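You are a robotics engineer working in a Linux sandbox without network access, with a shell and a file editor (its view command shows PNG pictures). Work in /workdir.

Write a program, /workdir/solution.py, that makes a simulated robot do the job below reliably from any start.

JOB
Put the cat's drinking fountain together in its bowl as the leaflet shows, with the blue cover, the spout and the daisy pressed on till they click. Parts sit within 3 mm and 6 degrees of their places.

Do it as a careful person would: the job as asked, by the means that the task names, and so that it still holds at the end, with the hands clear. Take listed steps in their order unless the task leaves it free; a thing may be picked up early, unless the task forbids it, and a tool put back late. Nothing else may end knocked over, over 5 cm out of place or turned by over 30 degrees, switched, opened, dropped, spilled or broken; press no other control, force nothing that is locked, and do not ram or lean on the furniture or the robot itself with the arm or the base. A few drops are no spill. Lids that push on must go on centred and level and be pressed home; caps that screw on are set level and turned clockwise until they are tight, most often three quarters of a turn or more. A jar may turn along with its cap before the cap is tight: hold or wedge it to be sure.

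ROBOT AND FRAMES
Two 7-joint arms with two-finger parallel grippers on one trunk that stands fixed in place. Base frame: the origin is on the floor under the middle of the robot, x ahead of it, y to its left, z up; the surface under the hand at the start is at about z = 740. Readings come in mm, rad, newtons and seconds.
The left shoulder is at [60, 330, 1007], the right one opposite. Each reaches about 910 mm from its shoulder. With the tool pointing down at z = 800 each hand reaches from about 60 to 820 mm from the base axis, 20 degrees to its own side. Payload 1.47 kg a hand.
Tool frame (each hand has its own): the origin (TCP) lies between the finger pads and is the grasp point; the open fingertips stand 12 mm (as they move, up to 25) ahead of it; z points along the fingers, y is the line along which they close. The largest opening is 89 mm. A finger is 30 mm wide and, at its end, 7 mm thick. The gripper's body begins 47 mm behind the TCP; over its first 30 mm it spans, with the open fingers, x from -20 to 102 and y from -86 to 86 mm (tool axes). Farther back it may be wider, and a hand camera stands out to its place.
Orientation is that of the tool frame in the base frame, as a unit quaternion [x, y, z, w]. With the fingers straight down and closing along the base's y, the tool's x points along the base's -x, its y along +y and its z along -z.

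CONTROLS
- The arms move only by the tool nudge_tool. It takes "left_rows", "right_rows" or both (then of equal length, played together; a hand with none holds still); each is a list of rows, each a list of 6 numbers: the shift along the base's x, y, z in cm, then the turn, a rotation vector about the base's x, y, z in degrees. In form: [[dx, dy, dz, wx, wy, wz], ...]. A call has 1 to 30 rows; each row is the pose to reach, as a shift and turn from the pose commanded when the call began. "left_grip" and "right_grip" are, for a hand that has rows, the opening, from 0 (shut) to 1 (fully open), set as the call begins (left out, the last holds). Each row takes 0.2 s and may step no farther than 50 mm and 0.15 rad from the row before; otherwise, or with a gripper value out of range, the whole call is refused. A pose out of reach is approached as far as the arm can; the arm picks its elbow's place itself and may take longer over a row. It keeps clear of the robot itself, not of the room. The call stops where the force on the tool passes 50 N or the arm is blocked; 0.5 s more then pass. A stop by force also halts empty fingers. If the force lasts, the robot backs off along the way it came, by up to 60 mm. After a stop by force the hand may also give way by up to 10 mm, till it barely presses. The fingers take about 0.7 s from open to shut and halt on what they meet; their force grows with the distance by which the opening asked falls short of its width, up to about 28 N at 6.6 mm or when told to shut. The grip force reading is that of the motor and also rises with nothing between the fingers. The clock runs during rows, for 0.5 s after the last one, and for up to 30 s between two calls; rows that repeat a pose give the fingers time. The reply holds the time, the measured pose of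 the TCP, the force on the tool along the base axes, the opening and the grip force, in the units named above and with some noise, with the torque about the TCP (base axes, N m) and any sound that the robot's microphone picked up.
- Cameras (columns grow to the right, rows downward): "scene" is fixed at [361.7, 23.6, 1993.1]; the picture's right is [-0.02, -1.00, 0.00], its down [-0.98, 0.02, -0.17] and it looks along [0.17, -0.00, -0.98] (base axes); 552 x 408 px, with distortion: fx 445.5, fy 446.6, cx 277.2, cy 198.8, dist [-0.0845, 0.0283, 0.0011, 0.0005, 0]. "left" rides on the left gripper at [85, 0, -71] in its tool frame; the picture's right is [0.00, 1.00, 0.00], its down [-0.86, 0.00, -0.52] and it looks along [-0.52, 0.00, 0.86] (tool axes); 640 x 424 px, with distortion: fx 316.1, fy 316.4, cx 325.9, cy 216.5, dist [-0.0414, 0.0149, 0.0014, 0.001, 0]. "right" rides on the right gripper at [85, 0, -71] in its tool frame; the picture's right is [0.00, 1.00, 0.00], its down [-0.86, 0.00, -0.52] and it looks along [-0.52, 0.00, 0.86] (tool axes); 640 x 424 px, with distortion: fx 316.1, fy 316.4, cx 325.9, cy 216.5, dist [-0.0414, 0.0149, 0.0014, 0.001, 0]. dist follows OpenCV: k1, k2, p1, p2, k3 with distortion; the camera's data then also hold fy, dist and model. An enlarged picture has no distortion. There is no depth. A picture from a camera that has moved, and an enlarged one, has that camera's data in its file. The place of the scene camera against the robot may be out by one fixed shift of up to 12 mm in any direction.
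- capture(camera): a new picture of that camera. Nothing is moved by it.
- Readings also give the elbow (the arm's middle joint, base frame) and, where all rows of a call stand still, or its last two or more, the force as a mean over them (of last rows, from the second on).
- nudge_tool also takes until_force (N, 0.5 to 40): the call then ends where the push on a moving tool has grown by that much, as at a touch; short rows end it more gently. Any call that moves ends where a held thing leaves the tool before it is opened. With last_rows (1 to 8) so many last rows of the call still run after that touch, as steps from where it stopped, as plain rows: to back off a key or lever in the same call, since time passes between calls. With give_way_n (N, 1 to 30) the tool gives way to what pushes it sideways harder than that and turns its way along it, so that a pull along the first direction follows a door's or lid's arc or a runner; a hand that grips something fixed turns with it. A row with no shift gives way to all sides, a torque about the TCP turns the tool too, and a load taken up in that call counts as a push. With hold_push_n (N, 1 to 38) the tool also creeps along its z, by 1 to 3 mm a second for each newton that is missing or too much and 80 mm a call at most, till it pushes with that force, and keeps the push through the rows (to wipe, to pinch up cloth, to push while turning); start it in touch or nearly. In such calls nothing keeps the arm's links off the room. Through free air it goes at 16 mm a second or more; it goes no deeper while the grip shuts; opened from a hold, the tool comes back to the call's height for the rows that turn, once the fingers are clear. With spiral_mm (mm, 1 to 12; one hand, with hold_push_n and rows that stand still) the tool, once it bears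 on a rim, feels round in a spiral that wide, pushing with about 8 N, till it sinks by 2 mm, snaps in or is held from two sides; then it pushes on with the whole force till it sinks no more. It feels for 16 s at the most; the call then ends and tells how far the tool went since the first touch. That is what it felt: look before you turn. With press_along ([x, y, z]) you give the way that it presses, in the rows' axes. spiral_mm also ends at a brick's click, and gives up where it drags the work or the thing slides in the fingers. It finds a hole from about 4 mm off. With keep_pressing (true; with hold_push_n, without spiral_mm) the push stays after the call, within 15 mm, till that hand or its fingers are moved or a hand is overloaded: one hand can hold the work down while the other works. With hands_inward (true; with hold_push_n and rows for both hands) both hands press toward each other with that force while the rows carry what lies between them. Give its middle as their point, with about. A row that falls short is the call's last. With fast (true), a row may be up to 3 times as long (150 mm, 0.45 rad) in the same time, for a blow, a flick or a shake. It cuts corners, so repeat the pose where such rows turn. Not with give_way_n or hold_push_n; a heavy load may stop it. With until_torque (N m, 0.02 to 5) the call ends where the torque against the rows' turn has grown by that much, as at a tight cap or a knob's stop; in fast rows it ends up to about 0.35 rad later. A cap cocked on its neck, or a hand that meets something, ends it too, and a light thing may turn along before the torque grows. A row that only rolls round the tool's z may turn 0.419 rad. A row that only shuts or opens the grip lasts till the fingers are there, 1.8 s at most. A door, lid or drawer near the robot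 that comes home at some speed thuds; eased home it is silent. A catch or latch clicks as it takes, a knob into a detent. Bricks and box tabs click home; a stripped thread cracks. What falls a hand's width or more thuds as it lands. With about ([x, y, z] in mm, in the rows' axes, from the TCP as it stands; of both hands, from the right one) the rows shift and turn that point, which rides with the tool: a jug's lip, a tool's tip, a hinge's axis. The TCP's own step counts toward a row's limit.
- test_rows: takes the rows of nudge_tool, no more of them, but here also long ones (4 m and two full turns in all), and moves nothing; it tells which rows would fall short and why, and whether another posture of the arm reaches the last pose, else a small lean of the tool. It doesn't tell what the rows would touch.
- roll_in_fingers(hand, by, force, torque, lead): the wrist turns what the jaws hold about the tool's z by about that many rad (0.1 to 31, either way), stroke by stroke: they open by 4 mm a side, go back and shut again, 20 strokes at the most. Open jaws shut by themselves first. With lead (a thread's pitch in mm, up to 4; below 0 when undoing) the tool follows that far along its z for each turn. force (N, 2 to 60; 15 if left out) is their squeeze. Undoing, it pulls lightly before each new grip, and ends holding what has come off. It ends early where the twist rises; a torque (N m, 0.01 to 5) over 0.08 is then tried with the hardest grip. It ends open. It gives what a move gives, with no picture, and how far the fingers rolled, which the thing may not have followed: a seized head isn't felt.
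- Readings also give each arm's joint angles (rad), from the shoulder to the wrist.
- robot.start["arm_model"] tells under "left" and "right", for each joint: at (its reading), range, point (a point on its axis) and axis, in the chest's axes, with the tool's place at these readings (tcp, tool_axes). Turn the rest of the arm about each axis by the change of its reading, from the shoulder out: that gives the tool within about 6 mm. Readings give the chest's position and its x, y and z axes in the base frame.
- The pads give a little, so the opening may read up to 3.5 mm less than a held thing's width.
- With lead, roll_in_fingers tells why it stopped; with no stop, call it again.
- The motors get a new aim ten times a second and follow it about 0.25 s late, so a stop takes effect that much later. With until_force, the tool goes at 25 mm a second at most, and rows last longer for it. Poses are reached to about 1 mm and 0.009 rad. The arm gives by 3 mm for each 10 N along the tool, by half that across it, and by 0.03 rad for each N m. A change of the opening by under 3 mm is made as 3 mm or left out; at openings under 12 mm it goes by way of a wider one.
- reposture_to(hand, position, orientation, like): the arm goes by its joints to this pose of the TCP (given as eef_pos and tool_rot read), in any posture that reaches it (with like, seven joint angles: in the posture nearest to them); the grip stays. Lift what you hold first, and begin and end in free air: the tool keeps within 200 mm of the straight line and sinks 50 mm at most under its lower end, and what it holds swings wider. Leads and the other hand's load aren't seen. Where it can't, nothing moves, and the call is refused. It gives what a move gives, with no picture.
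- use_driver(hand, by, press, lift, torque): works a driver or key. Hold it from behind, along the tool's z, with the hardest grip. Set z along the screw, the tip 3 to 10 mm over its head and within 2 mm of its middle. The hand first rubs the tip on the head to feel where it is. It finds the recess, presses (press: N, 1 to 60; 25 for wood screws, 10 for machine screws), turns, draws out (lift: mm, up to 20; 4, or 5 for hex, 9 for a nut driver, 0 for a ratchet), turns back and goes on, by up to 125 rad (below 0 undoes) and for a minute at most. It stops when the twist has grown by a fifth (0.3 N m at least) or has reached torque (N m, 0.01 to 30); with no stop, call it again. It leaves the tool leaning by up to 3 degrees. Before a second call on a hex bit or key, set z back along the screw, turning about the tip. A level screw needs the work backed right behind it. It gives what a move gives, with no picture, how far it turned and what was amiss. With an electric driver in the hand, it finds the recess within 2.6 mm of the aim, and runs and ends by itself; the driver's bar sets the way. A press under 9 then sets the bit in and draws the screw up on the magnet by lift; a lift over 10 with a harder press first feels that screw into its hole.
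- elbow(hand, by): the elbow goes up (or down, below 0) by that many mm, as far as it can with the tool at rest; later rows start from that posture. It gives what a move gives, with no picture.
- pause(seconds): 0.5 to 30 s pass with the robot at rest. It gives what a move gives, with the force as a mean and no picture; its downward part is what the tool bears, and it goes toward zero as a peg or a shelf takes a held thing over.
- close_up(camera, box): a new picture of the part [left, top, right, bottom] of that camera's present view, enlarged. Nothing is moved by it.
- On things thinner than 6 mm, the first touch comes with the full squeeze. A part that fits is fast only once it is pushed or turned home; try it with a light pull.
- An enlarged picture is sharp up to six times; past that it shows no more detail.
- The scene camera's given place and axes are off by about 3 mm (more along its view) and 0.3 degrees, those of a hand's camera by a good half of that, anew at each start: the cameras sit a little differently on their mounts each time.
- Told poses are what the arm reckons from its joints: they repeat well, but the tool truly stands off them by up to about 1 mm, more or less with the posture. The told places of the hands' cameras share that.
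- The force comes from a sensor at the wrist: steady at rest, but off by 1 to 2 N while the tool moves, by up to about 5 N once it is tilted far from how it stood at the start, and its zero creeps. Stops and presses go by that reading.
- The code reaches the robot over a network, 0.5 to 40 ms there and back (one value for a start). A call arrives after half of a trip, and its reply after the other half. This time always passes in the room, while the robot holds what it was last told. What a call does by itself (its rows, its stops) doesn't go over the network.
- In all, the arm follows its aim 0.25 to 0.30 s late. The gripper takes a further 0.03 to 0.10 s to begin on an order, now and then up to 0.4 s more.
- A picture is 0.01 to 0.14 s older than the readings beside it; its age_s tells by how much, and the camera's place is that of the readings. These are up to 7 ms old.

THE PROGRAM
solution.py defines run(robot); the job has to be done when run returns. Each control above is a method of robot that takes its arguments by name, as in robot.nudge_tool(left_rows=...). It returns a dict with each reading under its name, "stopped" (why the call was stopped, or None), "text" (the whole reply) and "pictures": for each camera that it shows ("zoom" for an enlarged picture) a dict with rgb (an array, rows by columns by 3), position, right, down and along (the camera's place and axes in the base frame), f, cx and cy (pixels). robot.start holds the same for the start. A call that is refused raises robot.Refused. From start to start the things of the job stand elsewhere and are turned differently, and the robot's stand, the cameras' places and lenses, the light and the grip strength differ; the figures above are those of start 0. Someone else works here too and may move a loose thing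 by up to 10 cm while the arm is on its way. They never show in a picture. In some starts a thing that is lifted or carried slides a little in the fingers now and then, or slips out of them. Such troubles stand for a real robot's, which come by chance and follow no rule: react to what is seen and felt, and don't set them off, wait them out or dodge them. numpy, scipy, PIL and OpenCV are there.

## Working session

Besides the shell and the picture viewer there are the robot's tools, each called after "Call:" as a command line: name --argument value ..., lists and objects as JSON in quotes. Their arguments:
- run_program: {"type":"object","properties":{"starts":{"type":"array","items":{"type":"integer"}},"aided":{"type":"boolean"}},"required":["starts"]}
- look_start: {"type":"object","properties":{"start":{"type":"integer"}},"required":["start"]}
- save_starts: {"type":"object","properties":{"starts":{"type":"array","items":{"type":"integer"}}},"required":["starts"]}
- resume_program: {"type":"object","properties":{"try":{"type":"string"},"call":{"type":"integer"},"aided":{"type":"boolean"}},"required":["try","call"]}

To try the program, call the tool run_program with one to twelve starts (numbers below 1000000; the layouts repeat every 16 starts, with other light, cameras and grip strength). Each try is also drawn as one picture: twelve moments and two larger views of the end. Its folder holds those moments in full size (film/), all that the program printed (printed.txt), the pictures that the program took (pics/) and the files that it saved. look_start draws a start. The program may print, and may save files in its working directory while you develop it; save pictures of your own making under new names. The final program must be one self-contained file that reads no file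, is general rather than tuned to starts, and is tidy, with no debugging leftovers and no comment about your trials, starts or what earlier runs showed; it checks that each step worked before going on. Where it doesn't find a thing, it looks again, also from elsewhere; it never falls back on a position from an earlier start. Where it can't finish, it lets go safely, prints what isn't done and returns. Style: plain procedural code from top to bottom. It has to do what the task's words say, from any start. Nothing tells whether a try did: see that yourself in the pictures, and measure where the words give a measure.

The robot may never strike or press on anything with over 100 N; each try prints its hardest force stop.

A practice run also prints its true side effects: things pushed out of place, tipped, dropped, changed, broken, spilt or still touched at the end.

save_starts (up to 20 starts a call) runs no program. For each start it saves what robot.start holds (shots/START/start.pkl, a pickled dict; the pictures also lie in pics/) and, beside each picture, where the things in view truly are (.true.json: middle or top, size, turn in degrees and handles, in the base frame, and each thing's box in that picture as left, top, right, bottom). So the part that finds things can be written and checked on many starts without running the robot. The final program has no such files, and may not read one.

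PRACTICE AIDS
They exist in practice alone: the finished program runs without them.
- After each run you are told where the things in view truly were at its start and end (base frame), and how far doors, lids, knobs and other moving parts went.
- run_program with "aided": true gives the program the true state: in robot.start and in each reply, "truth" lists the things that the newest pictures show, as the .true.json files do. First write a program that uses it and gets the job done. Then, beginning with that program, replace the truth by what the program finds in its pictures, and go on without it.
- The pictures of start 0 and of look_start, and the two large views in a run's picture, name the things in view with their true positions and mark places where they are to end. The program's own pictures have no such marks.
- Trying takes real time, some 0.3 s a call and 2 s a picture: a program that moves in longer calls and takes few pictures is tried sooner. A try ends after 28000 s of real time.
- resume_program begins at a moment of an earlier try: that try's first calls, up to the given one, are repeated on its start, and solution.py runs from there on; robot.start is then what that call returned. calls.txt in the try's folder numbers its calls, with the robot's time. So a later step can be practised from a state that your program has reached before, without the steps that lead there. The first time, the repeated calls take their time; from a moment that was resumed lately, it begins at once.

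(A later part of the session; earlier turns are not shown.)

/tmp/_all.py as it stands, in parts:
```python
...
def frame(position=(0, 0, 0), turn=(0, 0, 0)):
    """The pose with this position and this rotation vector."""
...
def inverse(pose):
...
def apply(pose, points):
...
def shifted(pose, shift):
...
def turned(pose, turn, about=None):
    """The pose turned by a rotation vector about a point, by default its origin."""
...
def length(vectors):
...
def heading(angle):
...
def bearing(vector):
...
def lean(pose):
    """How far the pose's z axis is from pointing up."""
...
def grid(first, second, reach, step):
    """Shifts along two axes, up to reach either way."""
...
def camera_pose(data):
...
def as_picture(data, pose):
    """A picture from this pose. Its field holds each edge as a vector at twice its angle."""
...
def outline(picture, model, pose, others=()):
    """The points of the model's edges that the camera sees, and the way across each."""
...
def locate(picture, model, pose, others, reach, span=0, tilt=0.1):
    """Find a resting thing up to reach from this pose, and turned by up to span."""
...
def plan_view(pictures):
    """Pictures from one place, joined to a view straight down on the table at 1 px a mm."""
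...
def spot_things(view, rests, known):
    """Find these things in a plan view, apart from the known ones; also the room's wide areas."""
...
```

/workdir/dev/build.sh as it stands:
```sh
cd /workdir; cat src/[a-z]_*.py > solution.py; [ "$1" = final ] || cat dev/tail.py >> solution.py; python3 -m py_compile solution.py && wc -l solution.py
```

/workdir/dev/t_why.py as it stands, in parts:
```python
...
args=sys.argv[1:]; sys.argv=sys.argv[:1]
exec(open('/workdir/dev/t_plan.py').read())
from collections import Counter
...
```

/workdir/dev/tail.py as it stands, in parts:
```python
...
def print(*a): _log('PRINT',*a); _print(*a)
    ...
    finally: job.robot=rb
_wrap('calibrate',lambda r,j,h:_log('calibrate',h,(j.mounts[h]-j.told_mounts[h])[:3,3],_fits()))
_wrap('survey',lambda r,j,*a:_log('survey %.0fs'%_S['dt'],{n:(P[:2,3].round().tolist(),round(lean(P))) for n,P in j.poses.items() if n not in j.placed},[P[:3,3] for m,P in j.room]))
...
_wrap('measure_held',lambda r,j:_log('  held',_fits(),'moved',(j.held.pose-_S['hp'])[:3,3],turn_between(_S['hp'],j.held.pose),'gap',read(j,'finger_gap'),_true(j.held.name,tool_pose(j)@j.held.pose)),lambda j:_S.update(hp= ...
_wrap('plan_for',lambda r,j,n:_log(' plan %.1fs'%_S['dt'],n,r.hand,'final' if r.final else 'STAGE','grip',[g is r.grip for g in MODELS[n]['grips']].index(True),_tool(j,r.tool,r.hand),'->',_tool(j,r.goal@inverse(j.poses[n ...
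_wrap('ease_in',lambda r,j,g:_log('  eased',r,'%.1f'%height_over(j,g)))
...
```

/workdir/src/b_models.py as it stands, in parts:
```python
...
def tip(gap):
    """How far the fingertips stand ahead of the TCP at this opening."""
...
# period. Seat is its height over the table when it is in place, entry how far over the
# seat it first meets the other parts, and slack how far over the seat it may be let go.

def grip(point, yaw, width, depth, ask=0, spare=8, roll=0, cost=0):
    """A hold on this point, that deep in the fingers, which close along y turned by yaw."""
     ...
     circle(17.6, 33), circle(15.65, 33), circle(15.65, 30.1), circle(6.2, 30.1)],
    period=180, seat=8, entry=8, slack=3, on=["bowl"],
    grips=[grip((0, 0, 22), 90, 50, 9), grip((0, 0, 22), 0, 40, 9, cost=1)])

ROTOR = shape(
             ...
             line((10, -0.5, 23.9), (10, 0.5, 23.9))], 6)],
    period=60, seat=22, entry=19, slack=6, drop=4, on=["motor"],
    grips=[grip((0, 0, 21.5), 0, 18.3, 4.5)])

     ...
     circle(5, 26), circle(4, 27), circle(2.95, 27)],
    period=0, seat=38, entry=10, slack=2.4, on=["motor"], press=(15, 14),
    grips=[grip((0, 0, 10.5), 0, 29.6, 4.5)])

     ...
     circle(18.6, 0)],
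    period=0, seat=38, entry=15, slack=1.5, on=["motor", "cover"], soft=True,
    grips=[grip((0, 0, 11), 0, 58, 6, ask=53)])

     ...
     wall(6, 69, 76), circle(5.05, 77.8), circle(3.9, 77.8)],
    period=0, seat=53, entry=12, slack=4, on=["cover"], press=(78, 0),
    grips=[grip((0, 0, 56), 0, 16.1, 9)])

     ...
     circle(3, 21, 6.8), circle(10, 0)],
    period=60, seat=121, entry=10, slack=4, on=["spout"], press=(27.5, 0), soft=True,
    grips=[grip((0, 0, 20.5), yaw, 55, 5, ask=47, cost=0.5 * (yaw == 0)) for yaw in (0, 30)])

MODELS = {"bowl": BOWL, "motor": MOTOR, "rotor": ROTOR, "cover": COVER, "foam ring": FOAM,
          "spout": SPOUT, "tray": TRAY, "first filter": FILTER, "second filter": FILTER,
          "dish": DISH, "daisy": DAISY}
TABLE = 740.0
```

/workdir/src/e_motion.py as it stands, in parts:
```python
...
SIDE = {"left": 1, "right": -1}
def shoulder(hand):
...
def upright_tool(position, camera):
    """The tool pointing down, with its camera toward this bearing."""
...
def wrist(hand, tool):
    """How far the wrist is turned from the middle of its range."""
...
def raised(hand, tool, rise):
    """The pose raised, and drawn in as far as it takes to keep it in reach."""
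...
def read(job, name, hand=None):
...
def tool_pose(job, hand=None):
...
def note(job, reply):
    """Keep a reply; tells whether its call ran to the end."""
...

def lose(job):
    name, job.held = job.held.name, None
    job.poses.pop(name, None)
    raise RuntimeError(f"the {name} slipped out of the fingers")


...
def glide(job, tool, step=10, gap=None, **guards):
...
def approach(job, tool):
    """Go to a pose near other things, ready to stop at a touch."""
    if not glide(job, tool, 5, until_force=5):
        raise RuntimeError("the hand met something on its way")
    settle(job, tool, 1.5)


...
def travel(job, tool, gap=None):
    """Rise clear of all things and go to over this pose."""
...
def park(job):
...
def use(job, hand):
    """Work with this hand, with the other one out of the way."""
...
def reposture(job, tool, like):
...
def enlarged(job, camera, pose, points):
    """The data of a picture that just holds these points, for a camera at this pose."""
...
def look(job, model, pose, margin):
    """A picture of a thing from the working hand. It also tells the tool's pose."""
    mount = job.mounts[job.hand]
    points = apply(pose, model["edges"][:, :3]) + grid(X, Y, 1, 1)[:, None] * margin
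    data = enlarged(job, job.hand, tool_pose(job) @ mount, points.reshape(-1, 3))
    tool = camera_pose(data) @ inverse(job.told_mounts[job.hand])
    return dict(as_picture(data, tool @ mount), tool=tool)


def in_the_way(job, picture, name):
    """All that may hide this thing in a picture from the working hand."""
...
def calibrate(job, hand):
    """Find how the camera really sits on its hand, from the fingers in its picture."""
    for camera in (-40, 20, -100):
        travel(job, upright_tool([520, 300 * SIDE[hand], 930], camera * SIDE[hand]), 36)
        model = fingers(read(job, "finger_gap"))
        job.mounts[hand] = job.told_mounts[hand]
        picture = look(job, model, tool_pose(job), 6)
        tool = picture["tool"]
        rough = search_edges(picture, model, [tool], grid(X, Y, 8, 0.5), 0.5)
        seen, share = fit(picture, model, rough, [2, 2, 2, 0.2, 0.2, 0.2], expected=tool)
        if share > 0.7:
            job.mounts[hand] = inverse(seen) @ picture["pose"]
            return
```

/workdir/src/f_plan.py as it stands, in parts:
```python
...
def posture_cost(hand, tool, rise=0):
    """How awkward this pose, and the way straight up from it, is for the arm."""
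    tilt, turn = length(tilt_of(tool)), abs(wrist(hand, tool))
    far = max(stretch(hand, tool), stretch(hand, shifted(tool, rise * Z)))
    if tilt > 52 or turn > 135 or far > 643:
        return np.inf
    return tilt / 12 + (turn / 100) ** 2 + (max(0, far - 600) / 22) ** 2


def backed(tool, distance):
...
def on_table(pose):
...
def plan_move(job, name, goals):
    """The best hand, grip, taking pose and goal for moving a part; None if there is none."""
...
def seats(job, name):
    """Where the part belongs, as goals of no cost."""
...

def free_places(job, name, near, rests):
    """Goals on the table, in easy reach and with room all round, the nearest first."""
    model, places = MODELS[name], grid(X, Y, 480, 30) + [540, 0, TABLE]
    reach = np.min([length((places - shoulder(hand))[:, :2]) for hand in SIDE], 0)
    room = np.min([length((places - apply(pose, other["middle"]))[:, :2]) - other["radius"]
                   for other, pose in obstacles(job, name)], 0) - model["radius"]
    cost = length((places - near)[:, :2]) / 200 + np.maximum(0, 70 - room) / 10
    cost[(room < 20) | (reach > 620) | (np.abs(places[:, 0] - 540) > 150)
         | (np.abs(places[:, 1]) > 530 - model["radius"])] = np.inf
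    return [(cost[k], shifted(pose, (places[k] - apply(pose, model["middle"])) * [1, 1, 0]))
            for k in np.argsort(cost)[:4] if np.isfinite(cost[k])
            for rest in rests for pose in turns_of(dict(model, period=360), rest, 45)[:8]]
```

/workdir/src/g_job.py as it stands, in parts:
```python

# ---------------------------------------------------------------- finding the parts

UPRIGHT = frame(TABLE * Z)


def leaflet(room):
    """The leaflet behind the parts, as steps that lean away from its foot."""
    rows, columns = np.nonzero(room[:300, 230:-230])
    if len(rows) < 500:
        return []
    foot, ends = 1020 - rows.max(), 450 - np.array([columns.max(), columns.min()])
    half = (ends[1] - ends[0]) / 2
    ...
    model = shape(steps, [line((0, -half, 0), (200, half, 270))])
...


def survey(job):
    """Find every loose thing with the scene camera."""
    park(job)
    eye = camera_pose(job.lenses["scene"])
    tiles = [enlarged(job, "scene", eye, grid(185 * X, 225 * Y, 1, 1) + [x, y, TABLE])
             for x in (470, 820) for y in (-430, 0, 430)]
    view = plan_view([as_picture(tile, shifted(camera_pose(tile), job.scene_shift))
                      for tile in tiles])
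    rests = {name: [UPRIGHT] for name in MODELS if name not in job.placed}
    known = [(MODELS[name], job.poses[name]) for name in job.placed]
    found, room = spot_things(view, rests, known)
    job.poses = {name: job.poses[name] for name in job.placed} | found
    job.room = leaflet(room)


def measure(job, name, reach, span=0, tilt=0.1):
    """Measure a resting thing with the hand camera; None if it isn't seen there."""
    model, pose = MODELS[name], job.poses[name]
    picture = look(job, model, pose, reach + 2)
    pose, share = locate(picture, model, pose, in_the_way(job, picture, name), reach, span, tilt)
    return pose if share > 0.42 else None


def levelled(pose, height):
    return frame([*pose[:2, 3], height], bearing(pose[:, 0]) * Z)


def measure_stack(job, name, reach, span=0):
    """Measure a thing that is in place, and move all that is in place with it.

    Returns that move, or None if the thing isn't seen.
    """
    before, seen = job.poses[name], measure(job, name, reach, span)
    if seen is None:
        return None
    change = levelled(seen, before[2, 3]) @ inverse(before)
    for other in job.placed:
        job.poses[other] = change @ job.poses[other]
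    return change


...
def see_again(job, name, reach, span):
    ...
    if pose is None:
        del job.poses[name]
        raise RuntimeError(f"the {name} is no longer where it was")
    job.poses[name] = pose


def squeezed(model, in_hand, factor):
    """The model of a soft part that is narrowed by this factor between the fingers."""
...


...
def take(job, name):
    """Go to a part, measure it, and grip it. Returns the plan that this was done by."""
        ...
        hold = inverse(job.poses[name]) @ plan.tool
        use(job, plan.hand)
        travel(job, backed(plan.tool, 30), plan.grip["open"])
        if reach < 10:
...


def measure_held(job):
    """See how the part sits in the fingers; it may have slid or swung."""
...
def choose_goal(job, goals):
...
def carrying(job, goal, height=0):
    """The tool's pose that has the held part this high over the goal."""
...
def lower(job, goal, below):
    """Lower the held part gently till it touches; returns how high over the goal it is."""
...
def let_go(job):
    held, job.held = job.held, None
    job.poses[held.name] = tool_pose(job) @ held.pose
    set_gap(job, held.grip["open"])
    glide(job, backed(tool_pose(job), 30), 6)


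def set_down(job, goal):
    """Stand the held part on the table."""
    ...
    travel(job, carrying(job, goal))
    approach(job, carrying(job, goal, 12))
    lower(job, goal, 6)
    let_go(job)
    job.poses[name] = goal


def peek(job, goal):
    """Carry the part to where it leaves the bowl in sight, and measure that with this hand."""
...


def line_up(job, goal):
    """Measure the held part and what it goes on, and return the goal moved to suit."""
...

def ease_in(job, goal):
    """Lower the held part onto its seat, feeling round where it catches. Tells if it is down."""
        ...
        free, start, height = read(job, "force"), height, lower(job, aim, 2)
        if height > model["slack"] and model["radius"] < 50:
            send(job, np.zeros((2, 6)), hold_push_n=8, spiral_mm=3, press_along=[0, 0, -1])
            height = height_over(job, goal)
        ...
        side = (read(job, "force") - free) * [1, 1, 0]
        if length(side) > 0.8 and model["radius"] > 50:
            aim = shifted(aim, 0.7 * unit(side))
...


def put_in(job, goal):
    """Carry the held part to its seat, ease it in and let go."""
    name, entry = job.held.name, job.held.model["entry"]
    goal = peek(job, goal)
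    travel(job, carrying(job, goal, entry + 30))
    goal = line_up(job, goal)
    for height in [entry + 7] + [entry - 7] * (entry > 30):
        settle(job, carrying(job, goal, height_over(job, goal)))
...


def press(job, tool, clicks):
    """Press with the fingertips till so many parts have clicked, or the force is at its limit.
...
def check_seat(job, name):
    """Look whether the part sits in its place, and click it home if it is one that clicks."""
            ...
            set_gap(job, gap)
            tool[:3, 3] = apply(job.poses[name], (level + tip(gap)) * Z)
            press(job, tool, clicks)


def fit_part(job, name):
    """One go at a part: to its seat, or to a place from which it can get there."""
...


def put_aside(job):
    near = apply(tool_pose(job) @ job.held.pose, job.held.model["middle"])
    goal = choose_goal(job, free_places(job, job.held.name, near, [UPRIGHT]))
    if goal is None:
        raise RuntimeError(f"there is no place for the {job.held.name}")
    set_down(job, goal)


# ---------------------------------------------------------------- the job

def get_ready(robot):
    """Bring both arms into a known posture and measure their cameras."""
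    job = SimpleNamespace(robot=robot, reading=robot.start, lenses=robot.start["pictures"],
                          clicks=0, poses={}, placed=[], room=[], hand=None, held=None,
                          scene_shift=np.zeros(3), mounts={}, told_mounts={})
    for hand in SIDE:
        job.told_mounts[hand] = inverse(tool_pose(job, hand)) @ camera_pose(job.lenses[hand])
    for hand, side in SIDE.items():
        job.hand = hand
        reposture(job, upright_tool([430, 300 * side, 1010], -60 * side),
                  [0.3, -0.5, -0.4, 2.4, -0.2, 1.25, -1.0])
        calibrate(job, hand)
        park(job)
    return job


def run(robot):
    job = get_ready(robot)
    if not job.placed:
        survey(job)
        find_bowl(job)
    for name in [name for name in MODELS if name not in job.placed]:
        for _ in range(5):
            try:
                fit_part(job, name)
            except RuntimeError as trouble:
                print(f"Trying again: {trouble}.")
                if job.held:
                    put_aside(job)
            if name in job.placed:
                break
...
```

```bash
cd /workdir; cat > dev/ed.py <<'E'
def sub(path,pairs):
    path='/workdir/'+path; s=open(path).read()
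    for a,b in pairs:
        assert a in s,(path,a[:70]); s=s.replace(a,b)
    open(path,'w').write(s)
def put(path,start,end,text):
    path='/workdir/'+path; s=open(path).read(); a=s.index(start); b=s.index(end,a+1) if end else len(s)
    open(path,'w').write(s[:a]+text+s[b:])
E
python3 - <<'E'
exec(open('/workdir/dev/ed.py').read())
sub('src/b_models.py',[
('''slack=3, on=["bowl"],\n''','''slack=3, on=["bowl"],\n    tipped=[(90, 0, 24.9), (90, 90, 19.9), (180, 0, 33)],\n'''),
('''drop=4, on=["motor"],
    grips=[grip((0, 0, 21.5), 0, 18.3, 4.5)])''','''drop=4, on=["motor"], tight=True,
    tipped=[(77, 30, 5.3), (162, 30, 25.6)],
    grips=[grip((0, 0, 21.5), 0, 18.3, 4.5), grip((0, 0, 20), 90, 20, 4.5, cost=4)])'''),
('''press=(15, 14),\n''','''press=(15, 14), tight=True,\n    tipped=[(90, 0, 15), (129, 0, 20.1)],\n'''),
('''slack=1.5, on=["motor", "cover"], soft=True,\n''','''slack=2, on=["motor", "cover"], soft=True,\n    tipped=[(90, 0, 29)],\n'''),
('''press=(78, 0),\n''','''press=(78, 0), tight=True,\n    tipped=[(91.4, 0, 9.6)],\n'''),
('''press=(27.5, 0), soft=True,\n''','''press=(27.5, 0), tight=True, soft=True,\n    tipped=[(47.5, 0, 7.4), (80, 0, 23.7), (166, 0, 27.7)],\n'''),
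('''and slack how far over the seat it may be let go.''','''and slack how far over the seat it may be let go.
# Tipped lists its other ways of resting: the lean, the spin and the origin's height.'''),
('''TABLE = 740.0
''','''TABLE = 740.0


def rests(model):
    """The poses in which the part can rest on the table, upright first."""
    return [frame((TABLE + height) * Z, angle * Y) @ frame(turn=spin * Z)
            for angle, spin, height in [(0, 0, 0)] + model.get("tipped", [])]
'''),
])
sub('src/e_motion.py',[
('''    if not glide(job, tool, 5, until_force=5):
''','''    if not any(glide(job, tool, 5, until_force=5) for _ in range(2)):
'''),
('''    mount = job.mounts[job.hand]
    points = apply(pose, model["edges"][:, :3]) + grid(X, Y, 1, 1)[:, None] * margin
    data = enlarged(job, job.hand, tool_pose(job) @ mount, points.reshape(-1, 3))
    tool = camera_pose(data) @ inverse(job.told_mounts[job.hand])
    return dict(as_picture(data, tool @ mount), tool=tool)
''','''    note(job, job.robot.pause(seconds=0.5))
    camera = tool_pose(job) @ job.mounts[job.hand]
    points = apply(pose, model["edges"][:, :3]) + grid(X, Y, 1, 1)[:, None] * margin
    data = enlarged(job, job.hand, camera, points.reshape(-1, 3))
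    return dict(as_picture(data, camera), tool=tool_pose(job))
'''),
('''        job.mounts[hand] = job.told_mounts[hand]
''',''),
('''    name, job.held = job.held.name, None
    job.poses.pop(name, None)
    raise RuntimeError(f"the {name} slipped out of the fingers")
''','''    held, job.held = job.held, None
    job.poses[held.name] = tool_pose(job) @ held.pose
    miss(job, held.name, "slipped out of the fingers")
'''),
('''def lose(job):''','''def miss(job, name, how):
    """Give up a thing's pose, and keep it only as a place to search round."""
    job.last_seen[name] = apply(job.poses.pop(name), MODELS[name]["middle"])
    raise RuntimeError(f"the {name} {how}")


def lose(job):'''),
])
sub('src/f_plan.py',[
("tilt > 52 or","tilt > 56 or"),
("def free_places(job, name, near, rests):","def free_places(job, name, near, ways):"),
("for rest in rests for pose","for rest in ways for pose"),
])
put('src/g_job.py','\n\n# ---------------------------------------------------------------- finding the parts','def leaflet','''

# ---------------------------------------------------------------- finding the parts

''')
put('src/g_job.py','def survey(job)','def squeezed','''def survey(job):
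    """Find every loose thing with the scene camera. Those that went missing may lie tipped."""
    park(job)
    eye = camera_pose(job.lenses["scene"])
    tiles = [enlarged(job, "scene", eye, grid(185 * X, 225 * Y, 1, 1) + [x, y, TABLE])
             for x in (470, 820) for y in (-430, 0, 430)]
    view = plan_view([as_picture(tile, shifted(camera_pose(tile), job.scene_shift))
                      for tile in tiles])
    ways = {name: rests(model)[:None if name in job.last_seen else 1]
            for name, model in MODELS.items() if name not in job.placed}
    known = [(MODELS[name], job.poses[name]) for name in job.placed]
    found, room = spot_things(view, ways, known)
    job.poses = {name: job.poses[name] for name in job.placed} | found
    job.room = leaflet(room)


def measure(job, name, reach, span=0, tilt=0.1, others_too=False):
    """Measure a resting thing with the hand camera; None if it isn't seen there.

    Little of it in sight allows only a small search. With others_too, it may have tipped.
    """
    model, pose = MODELS[name], job.poses[name]
    picture = look(job, model, pose, reach + 2 + others_too * model["height"] / 3)
    others = in_the_way(job, picture, name)
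    if len(outline(picture, model, pose, others)[0]) < 100:
        reach = min(reach, 1.5)
    best, most = locate(picture, model, pose, others, reach, span, tilt)
    for rest in rests(model) if others_too and most < 0.7 else []:
        shift = (apply(pose, model["middle"]) - apply(rest, model["middle"])) * [1, 1, 0]
        seen, share = locate(picture, model, shifted(rest, shift), others, reach, 180, 2)
        if share > most:
            best, most = seen, share
    return best if most > 0.48 else None


def levelled(pose, height):
    return frame([*pose[:2, 3], height], bearing(pose[:, 0]) * Z)


def measure_stack(job, name, reach, span=0):
    """Measure a thing that is in place, and move all that is in place with it.

    Returns that move, or None if the thing isn't seen.
    """
    before, seen = job.poses[name], measure(job, name, reach, span)
    if seen is None:
        return None
    change = levelled(seen, before[2, 3]) @ inverse(before)
    for other in job.placed:
        job.poses[other] = change @ job.poses[other]
    job.measured_by = job.hand
    return change


def hover(job, point, height, gap, hands=SIDE):
    """Bring a hand over a point; returns the tool's pose with the fingertips on that point."""
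    options = []
    for hand in hands:
        now, outward = wrist(hand, tool_pose(job, hand)), bearing(point - shoulder(hand))
        for turn in range(-90, 91, 15):
            for tilt in range(0, 41, 8):
                tool = turned(upright_tool(point, outward + turn), tilt * heading(outward - 90))
                tool = backed(tool, tip(gap))
                cost = posture_cost(hand, tool, 8) + tilt / 2 + (hand != job.hand)
                options.append((cost + abs(turn - now) / 100, hand, tool))
    cost, hand, tool = min(options, key=lambda option: option[0])
    if not np.isfinite(cost):
        raise RuntimeError("a thing lies out of reach")
    use(job, hand)
    travel(job, raised(hand, tool, height), gap)
    return tool


def find_bowl(job):
    """Measure the bowl with a hand camera, and by it how far the scene camera is out."""
    rough = job.poses["bowl"]
    hover(job, apply(rough, 90 * Z), 75, 88)
    pose = measure(job, "bowl", 20, 90)
    if pose is None:
        miss(job, "bowl", "isn't where it was seen")
    job.scene_shift = (pose - rough)[:3, 3] * [1, 1, 0]
    job.poses = {name: shifted(old, job.scene_shift) for name, old in job.poses.items()}
    job.room = [(model, shifted(old, job.scene_shift)) for model, old in job.room]
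    job.poses["bowl"], job.measured_by = levelled(pose, TABLE), job.hand
    job.placed.append("bowl")


def find_stack(job, hand):
    """Measure the bowl, or what covers it, with this hand; it may have been moved."""
    name = [name for name in ("bowl", "tray", "dish") if name in job.placed][-1]
    for height, reach, span in ((75, 5, 0), (160, 110, 0), (75, 8, 90)):
        hover(job, apply(job.poses["bowl"], 90 * Z), height, 88, [hand])
        if measure_stack(job, name, reach, span) is not None and reach < 10:
            return
    job.measured_by = None
    raise RuntimeError("the bowl can't be found")


# ---------------------------------------------------------------- taking a part

def plan_for(job, name):
    """A move to the part's seat or, where one move can't do that, to a better place."""
    near = apply(job.poses[name], MODELS[name]["middle"])
    plan = plan_move(job, name, seats(job, name))
    for rest in sorted(rests(MODELS[name]), key=lean):
        plan = plan or plan_move(job, name, free_places(job, name, near, [rest]))
    if not plan:
        raise RuntimeError(f"the {name} can't be taken where it lies")
    return plan


def see_again(job, name, reach, span):
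    flat = lean(job.poses[name]) < 2 and job.poses[name][2, 3] < TABLE + 2
    pose = measure(job, name, reach, span, 0.1 if flat else 2, others_too=span > 90)
    if pose is None:
        miss(job, name, "is no longer where it was")
    job.poses[name] = pose


''')
sub('src/g_job.py',[
('''        use(job, plan.hand)
        travel(job, backed''','''        if plan.hand != job.measured_by and not on_table(plan.goal):
            find_stack(job, plan.hand)
        use(job, plan.hand)
        travel(job, backed'''),
('''    approach(job, carrying(job, goal, 12))
    lower(job, goal, 6)
''','''    glide(job, carrying(job, goal, 12), 5, until_force=5)
    lower(job, goal, 8)
'''),
('''if height > model["slack"] and model["radius"] < 50:''','''if height > model["slack"] and model.get("tight"):'''),
("spiral_mm=3","spiral_mm=2"),
('''if length(side) > 0.8 and model["radius"] > 50:''','''if length(side) > 0.8 and not model.get("tight"):'''),
('''    goal = peek(job, goal)
''',''),
('''        del job.poses[name]
        raise RuntimeError(f"the {name} isn't in its place")
''','''        miss(job, name, "isn't in its place")
'''),
('''            tool[:3, 3] = apply(job.poses[name], (level + tip(gap)) * Z)
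            press(job, tool, clicks)
''','''            tool[:3, 3] = apply(job.poses[name], level * Z)
            press(job, backed(tool, tip(gap)), clicks)
'''),
])
put('src/g_job.py','def peek(','def ease_in','''def line_up(job, goal, reach):
    """Measure the held part and what it goes on, and return the goal moved to suit."""
    measure_held(job)
    change = measure_stack(job, job.held.model["on"][0], reach)
    if change is None and reach > 2 and job.held.model["radius"] < 50:
        job.measured_by = None
        raise RuntimeError("the bowl is no longer where it was")
    return goal if change is None else change @ goal


''')
sub('src/g_job.py',[
('''entry + 30))
    goal = line_up(job, goal)
''','''entry + 45))
    goal = line_up(job, goal, 4)
'''),
('''        goal = line_up(job, goal)
''','''        goal = line_up(job, goal, 1.5)
'''),
])
put('src/g_job.py','def fit_part(',None,'''def put_aside(job):
    """Set the held part down on the table, as nearly upright as the hand can."""
    held = job.held
    near = apply(tool_pose(job) @ held.pose, held.model["middle"])
    for rest in sorted(rests(held.model), key=lean):
        goal = choose_goal(job, free_places(job, held.name, near, [rest]))
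        if goal is not None:
            return set_down(job, goal)
    now = tool_pose(job) @ held.pose
    set_down(job, shifted(now, (TABLE - apply(now, held.model["edges"][:, :3])[:, 2].min()) * Z))


def fit_part(job, name):
    """One go at a part: to its seat, or to a place from which it can get there."""
    if job.held:
        put_aside(job)
    if name not in job.poses:
        survey(job)
    if name not in job.poses:
        raise RuntimeError(f"the {name} can't be found")
    if name == "bowl":
        return find_bowl(job)
    plan = take(job, name)
    travel(job, tool_pose(job))
    measure_held(job)
    goal = None if on_table(plan.goal) else choose_goal(job, seats(job, name))
    if goal is None:
        put_aside(job)
    else:
        put_in(job, goal)
        check_seat(job, name)


# ---------------------------------------------------------------- the job

def get_ready(robot):
    """Bring both arms into a known posture and measure their cameras."""
    job = SimpleNamespace(robot=robot, reading=robot.start, lenses=robot.start["pictures"],
                          mounts={}, poses={}, last_seen={}, placed=[], room=[], clicks=0,
                          hand=None, held=None, measured_by=None, scene_shift=np.zeros(3))
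    for hand in SIDE:
        job.mounts[hand] = inverse(tool_pose(job, hand)) @ camera_pose(job.lenses[hand])
    for hand, side in SIDE.items():
        job.hand = hand
        reposture(job, upright_tool([430, 300 * side, 1010], -60 * side),
                  [0.3, -0.5, -0.4, 2.4, -0.2, 1.25, -1.0])
        calibrate(job, hand)
        park(job)
    return job


def attempt(job, step, *arguments):
    """Do a step, and report it if it goes wrong."""
    try:
        step(job, *arguments)
    except (RuntimeError, job.robot.Refused) as trouble:
        print(f"Setback: {trouble}.")


def run(robot):
    job = get_ready(robot)
    for name in MODELS:
        for _ in range(8):
            if name not in job.placed:
                attempt(job, fit_part, name)
        if name not in job.placed:
            break
    if job.held:
        attempt(job, put_aside)
    attempt(job, park)
    undone = [f"the {name} is not in place" for name in MODELS if name not in job.placed]
    if job.clicks < sum("press" in MODELS[name] for name in job.placed):
        undone.append("not every click was heard")
    print("Not done: " + "; ".join(undone) + "." if undone else "The fountain is together.")
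''')
sub('dev/tail.py',[
("(j.mounts[h]-j.told_mounts[h])[:3,3]","j.mounts[h][:3,3]"),
("'final' if r.final else 'STAGE'","'STAGE%.0f'%lean(r.goal) if on_table(r.goal) else 'final'"),
])
sub('dev/t_plan.py',[("p.final","(not on_table(p.goal))")])
E
sh dev/build.sh; (python3 dev/t_plan.py 0 2 & python3 dev/t_plan.py 1 2; wait) | awk '{print $1,$2,$5,$6,$7,$8,$9,$10,$11,$12,$13,$14,$15}' | grep -E "FAIL|>|dai:.[1-9]"
```

```text
1530 solution.py
t0 16s mot:l0 rot:l0 cov:r0 foa:r0 spo:r0 tra:l6 fir:l0 sec:r0 dis:r22 dai:r30g1 
t3 21s mot:l6 rot:r0 cov:r0 foa:r0 spo:r0 tra:l18 fir:l0 sec:r0 dis:r22 dai:r12g1 
t2 33s -171.] mot:r0 rot:l24 cov:r18 foa:l0 spo:r0 tra:l0g4>l0 fir:l0g1 sec:r0 dis:r22 dai:r0g1
t7 18s mot:l0 rot:l0 cov:l0 foa:r0 spo:r12 tra:l0 fir:l0 sec:r0 dis:r22 dai:r24g1 
t11 17s mot:l0 rot:l0 cov:r0 foa:l0 spo:r0 tra:l0 fir:l0 sec:r0 dis:r22 dai:l12 
t14 18s mot:l0 rot:l0 cov:l6 foa:l0 spo:r6 tra:l6 fir:l0 sec:r0 dis:r22 dai:l24g1 
t15 37s mot:l0 rot:r6 cov:l12 foa:FAIL spo:r0 tra:l0 fir:l0g1 sec:l0 dis:r22g1 dai:r0g1 
t8 26s mot:l12 rot:r0 cov:l12 foa:r0 spo:r0 tra:l6 fir:r0 sec:r6 dis:r22 dai:FAIL 
```

```bash
cd /workdir; ls; ls src dev; wc -l src/*.py; ls runs | tail -20
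```

```text
__pycache__
dev
pics
runs
shots
solution.py
src
start0
dev:
base.py
build.sh
common.py
e1.py
e10.py
e11.py
e12.py
e2.py
e3.py
e4.py
e5.py
e6.py
e7.py
e8.py
e9.py
ed.py
kin.py
lg.sh
lib.py
mont.py
ov.py
parts.py
resume.sh
t_fing.py
t_joint.py
t_parts.py
t_plan.py
t_spot.py
t_sq.py
t_sq2.py
t_why.py
tail.py
util.py
x1.py

src:
a_geometry.py
b_models.py
c_vision.py
d_spot.py
e_motion.py
f_plan.py
g_job.py
  196 src/a_geometry.py
  171 src/b_models.py
  149 src/c_vision.py
  135 src/d_spot.py
  231 src/e_motion.py
  145 src/f_plan.py
  416 src/g_job.py
 1443 total
015_start19
015_start22
015_start31
015_start42
015_start55
016_start2
016_start4
017_start2
017_start4
018_start4
019_start1
019_start12
019_start5
020_start12
021_start0
021_start1
021_start10
021_start2
021_start4
021_start7
```

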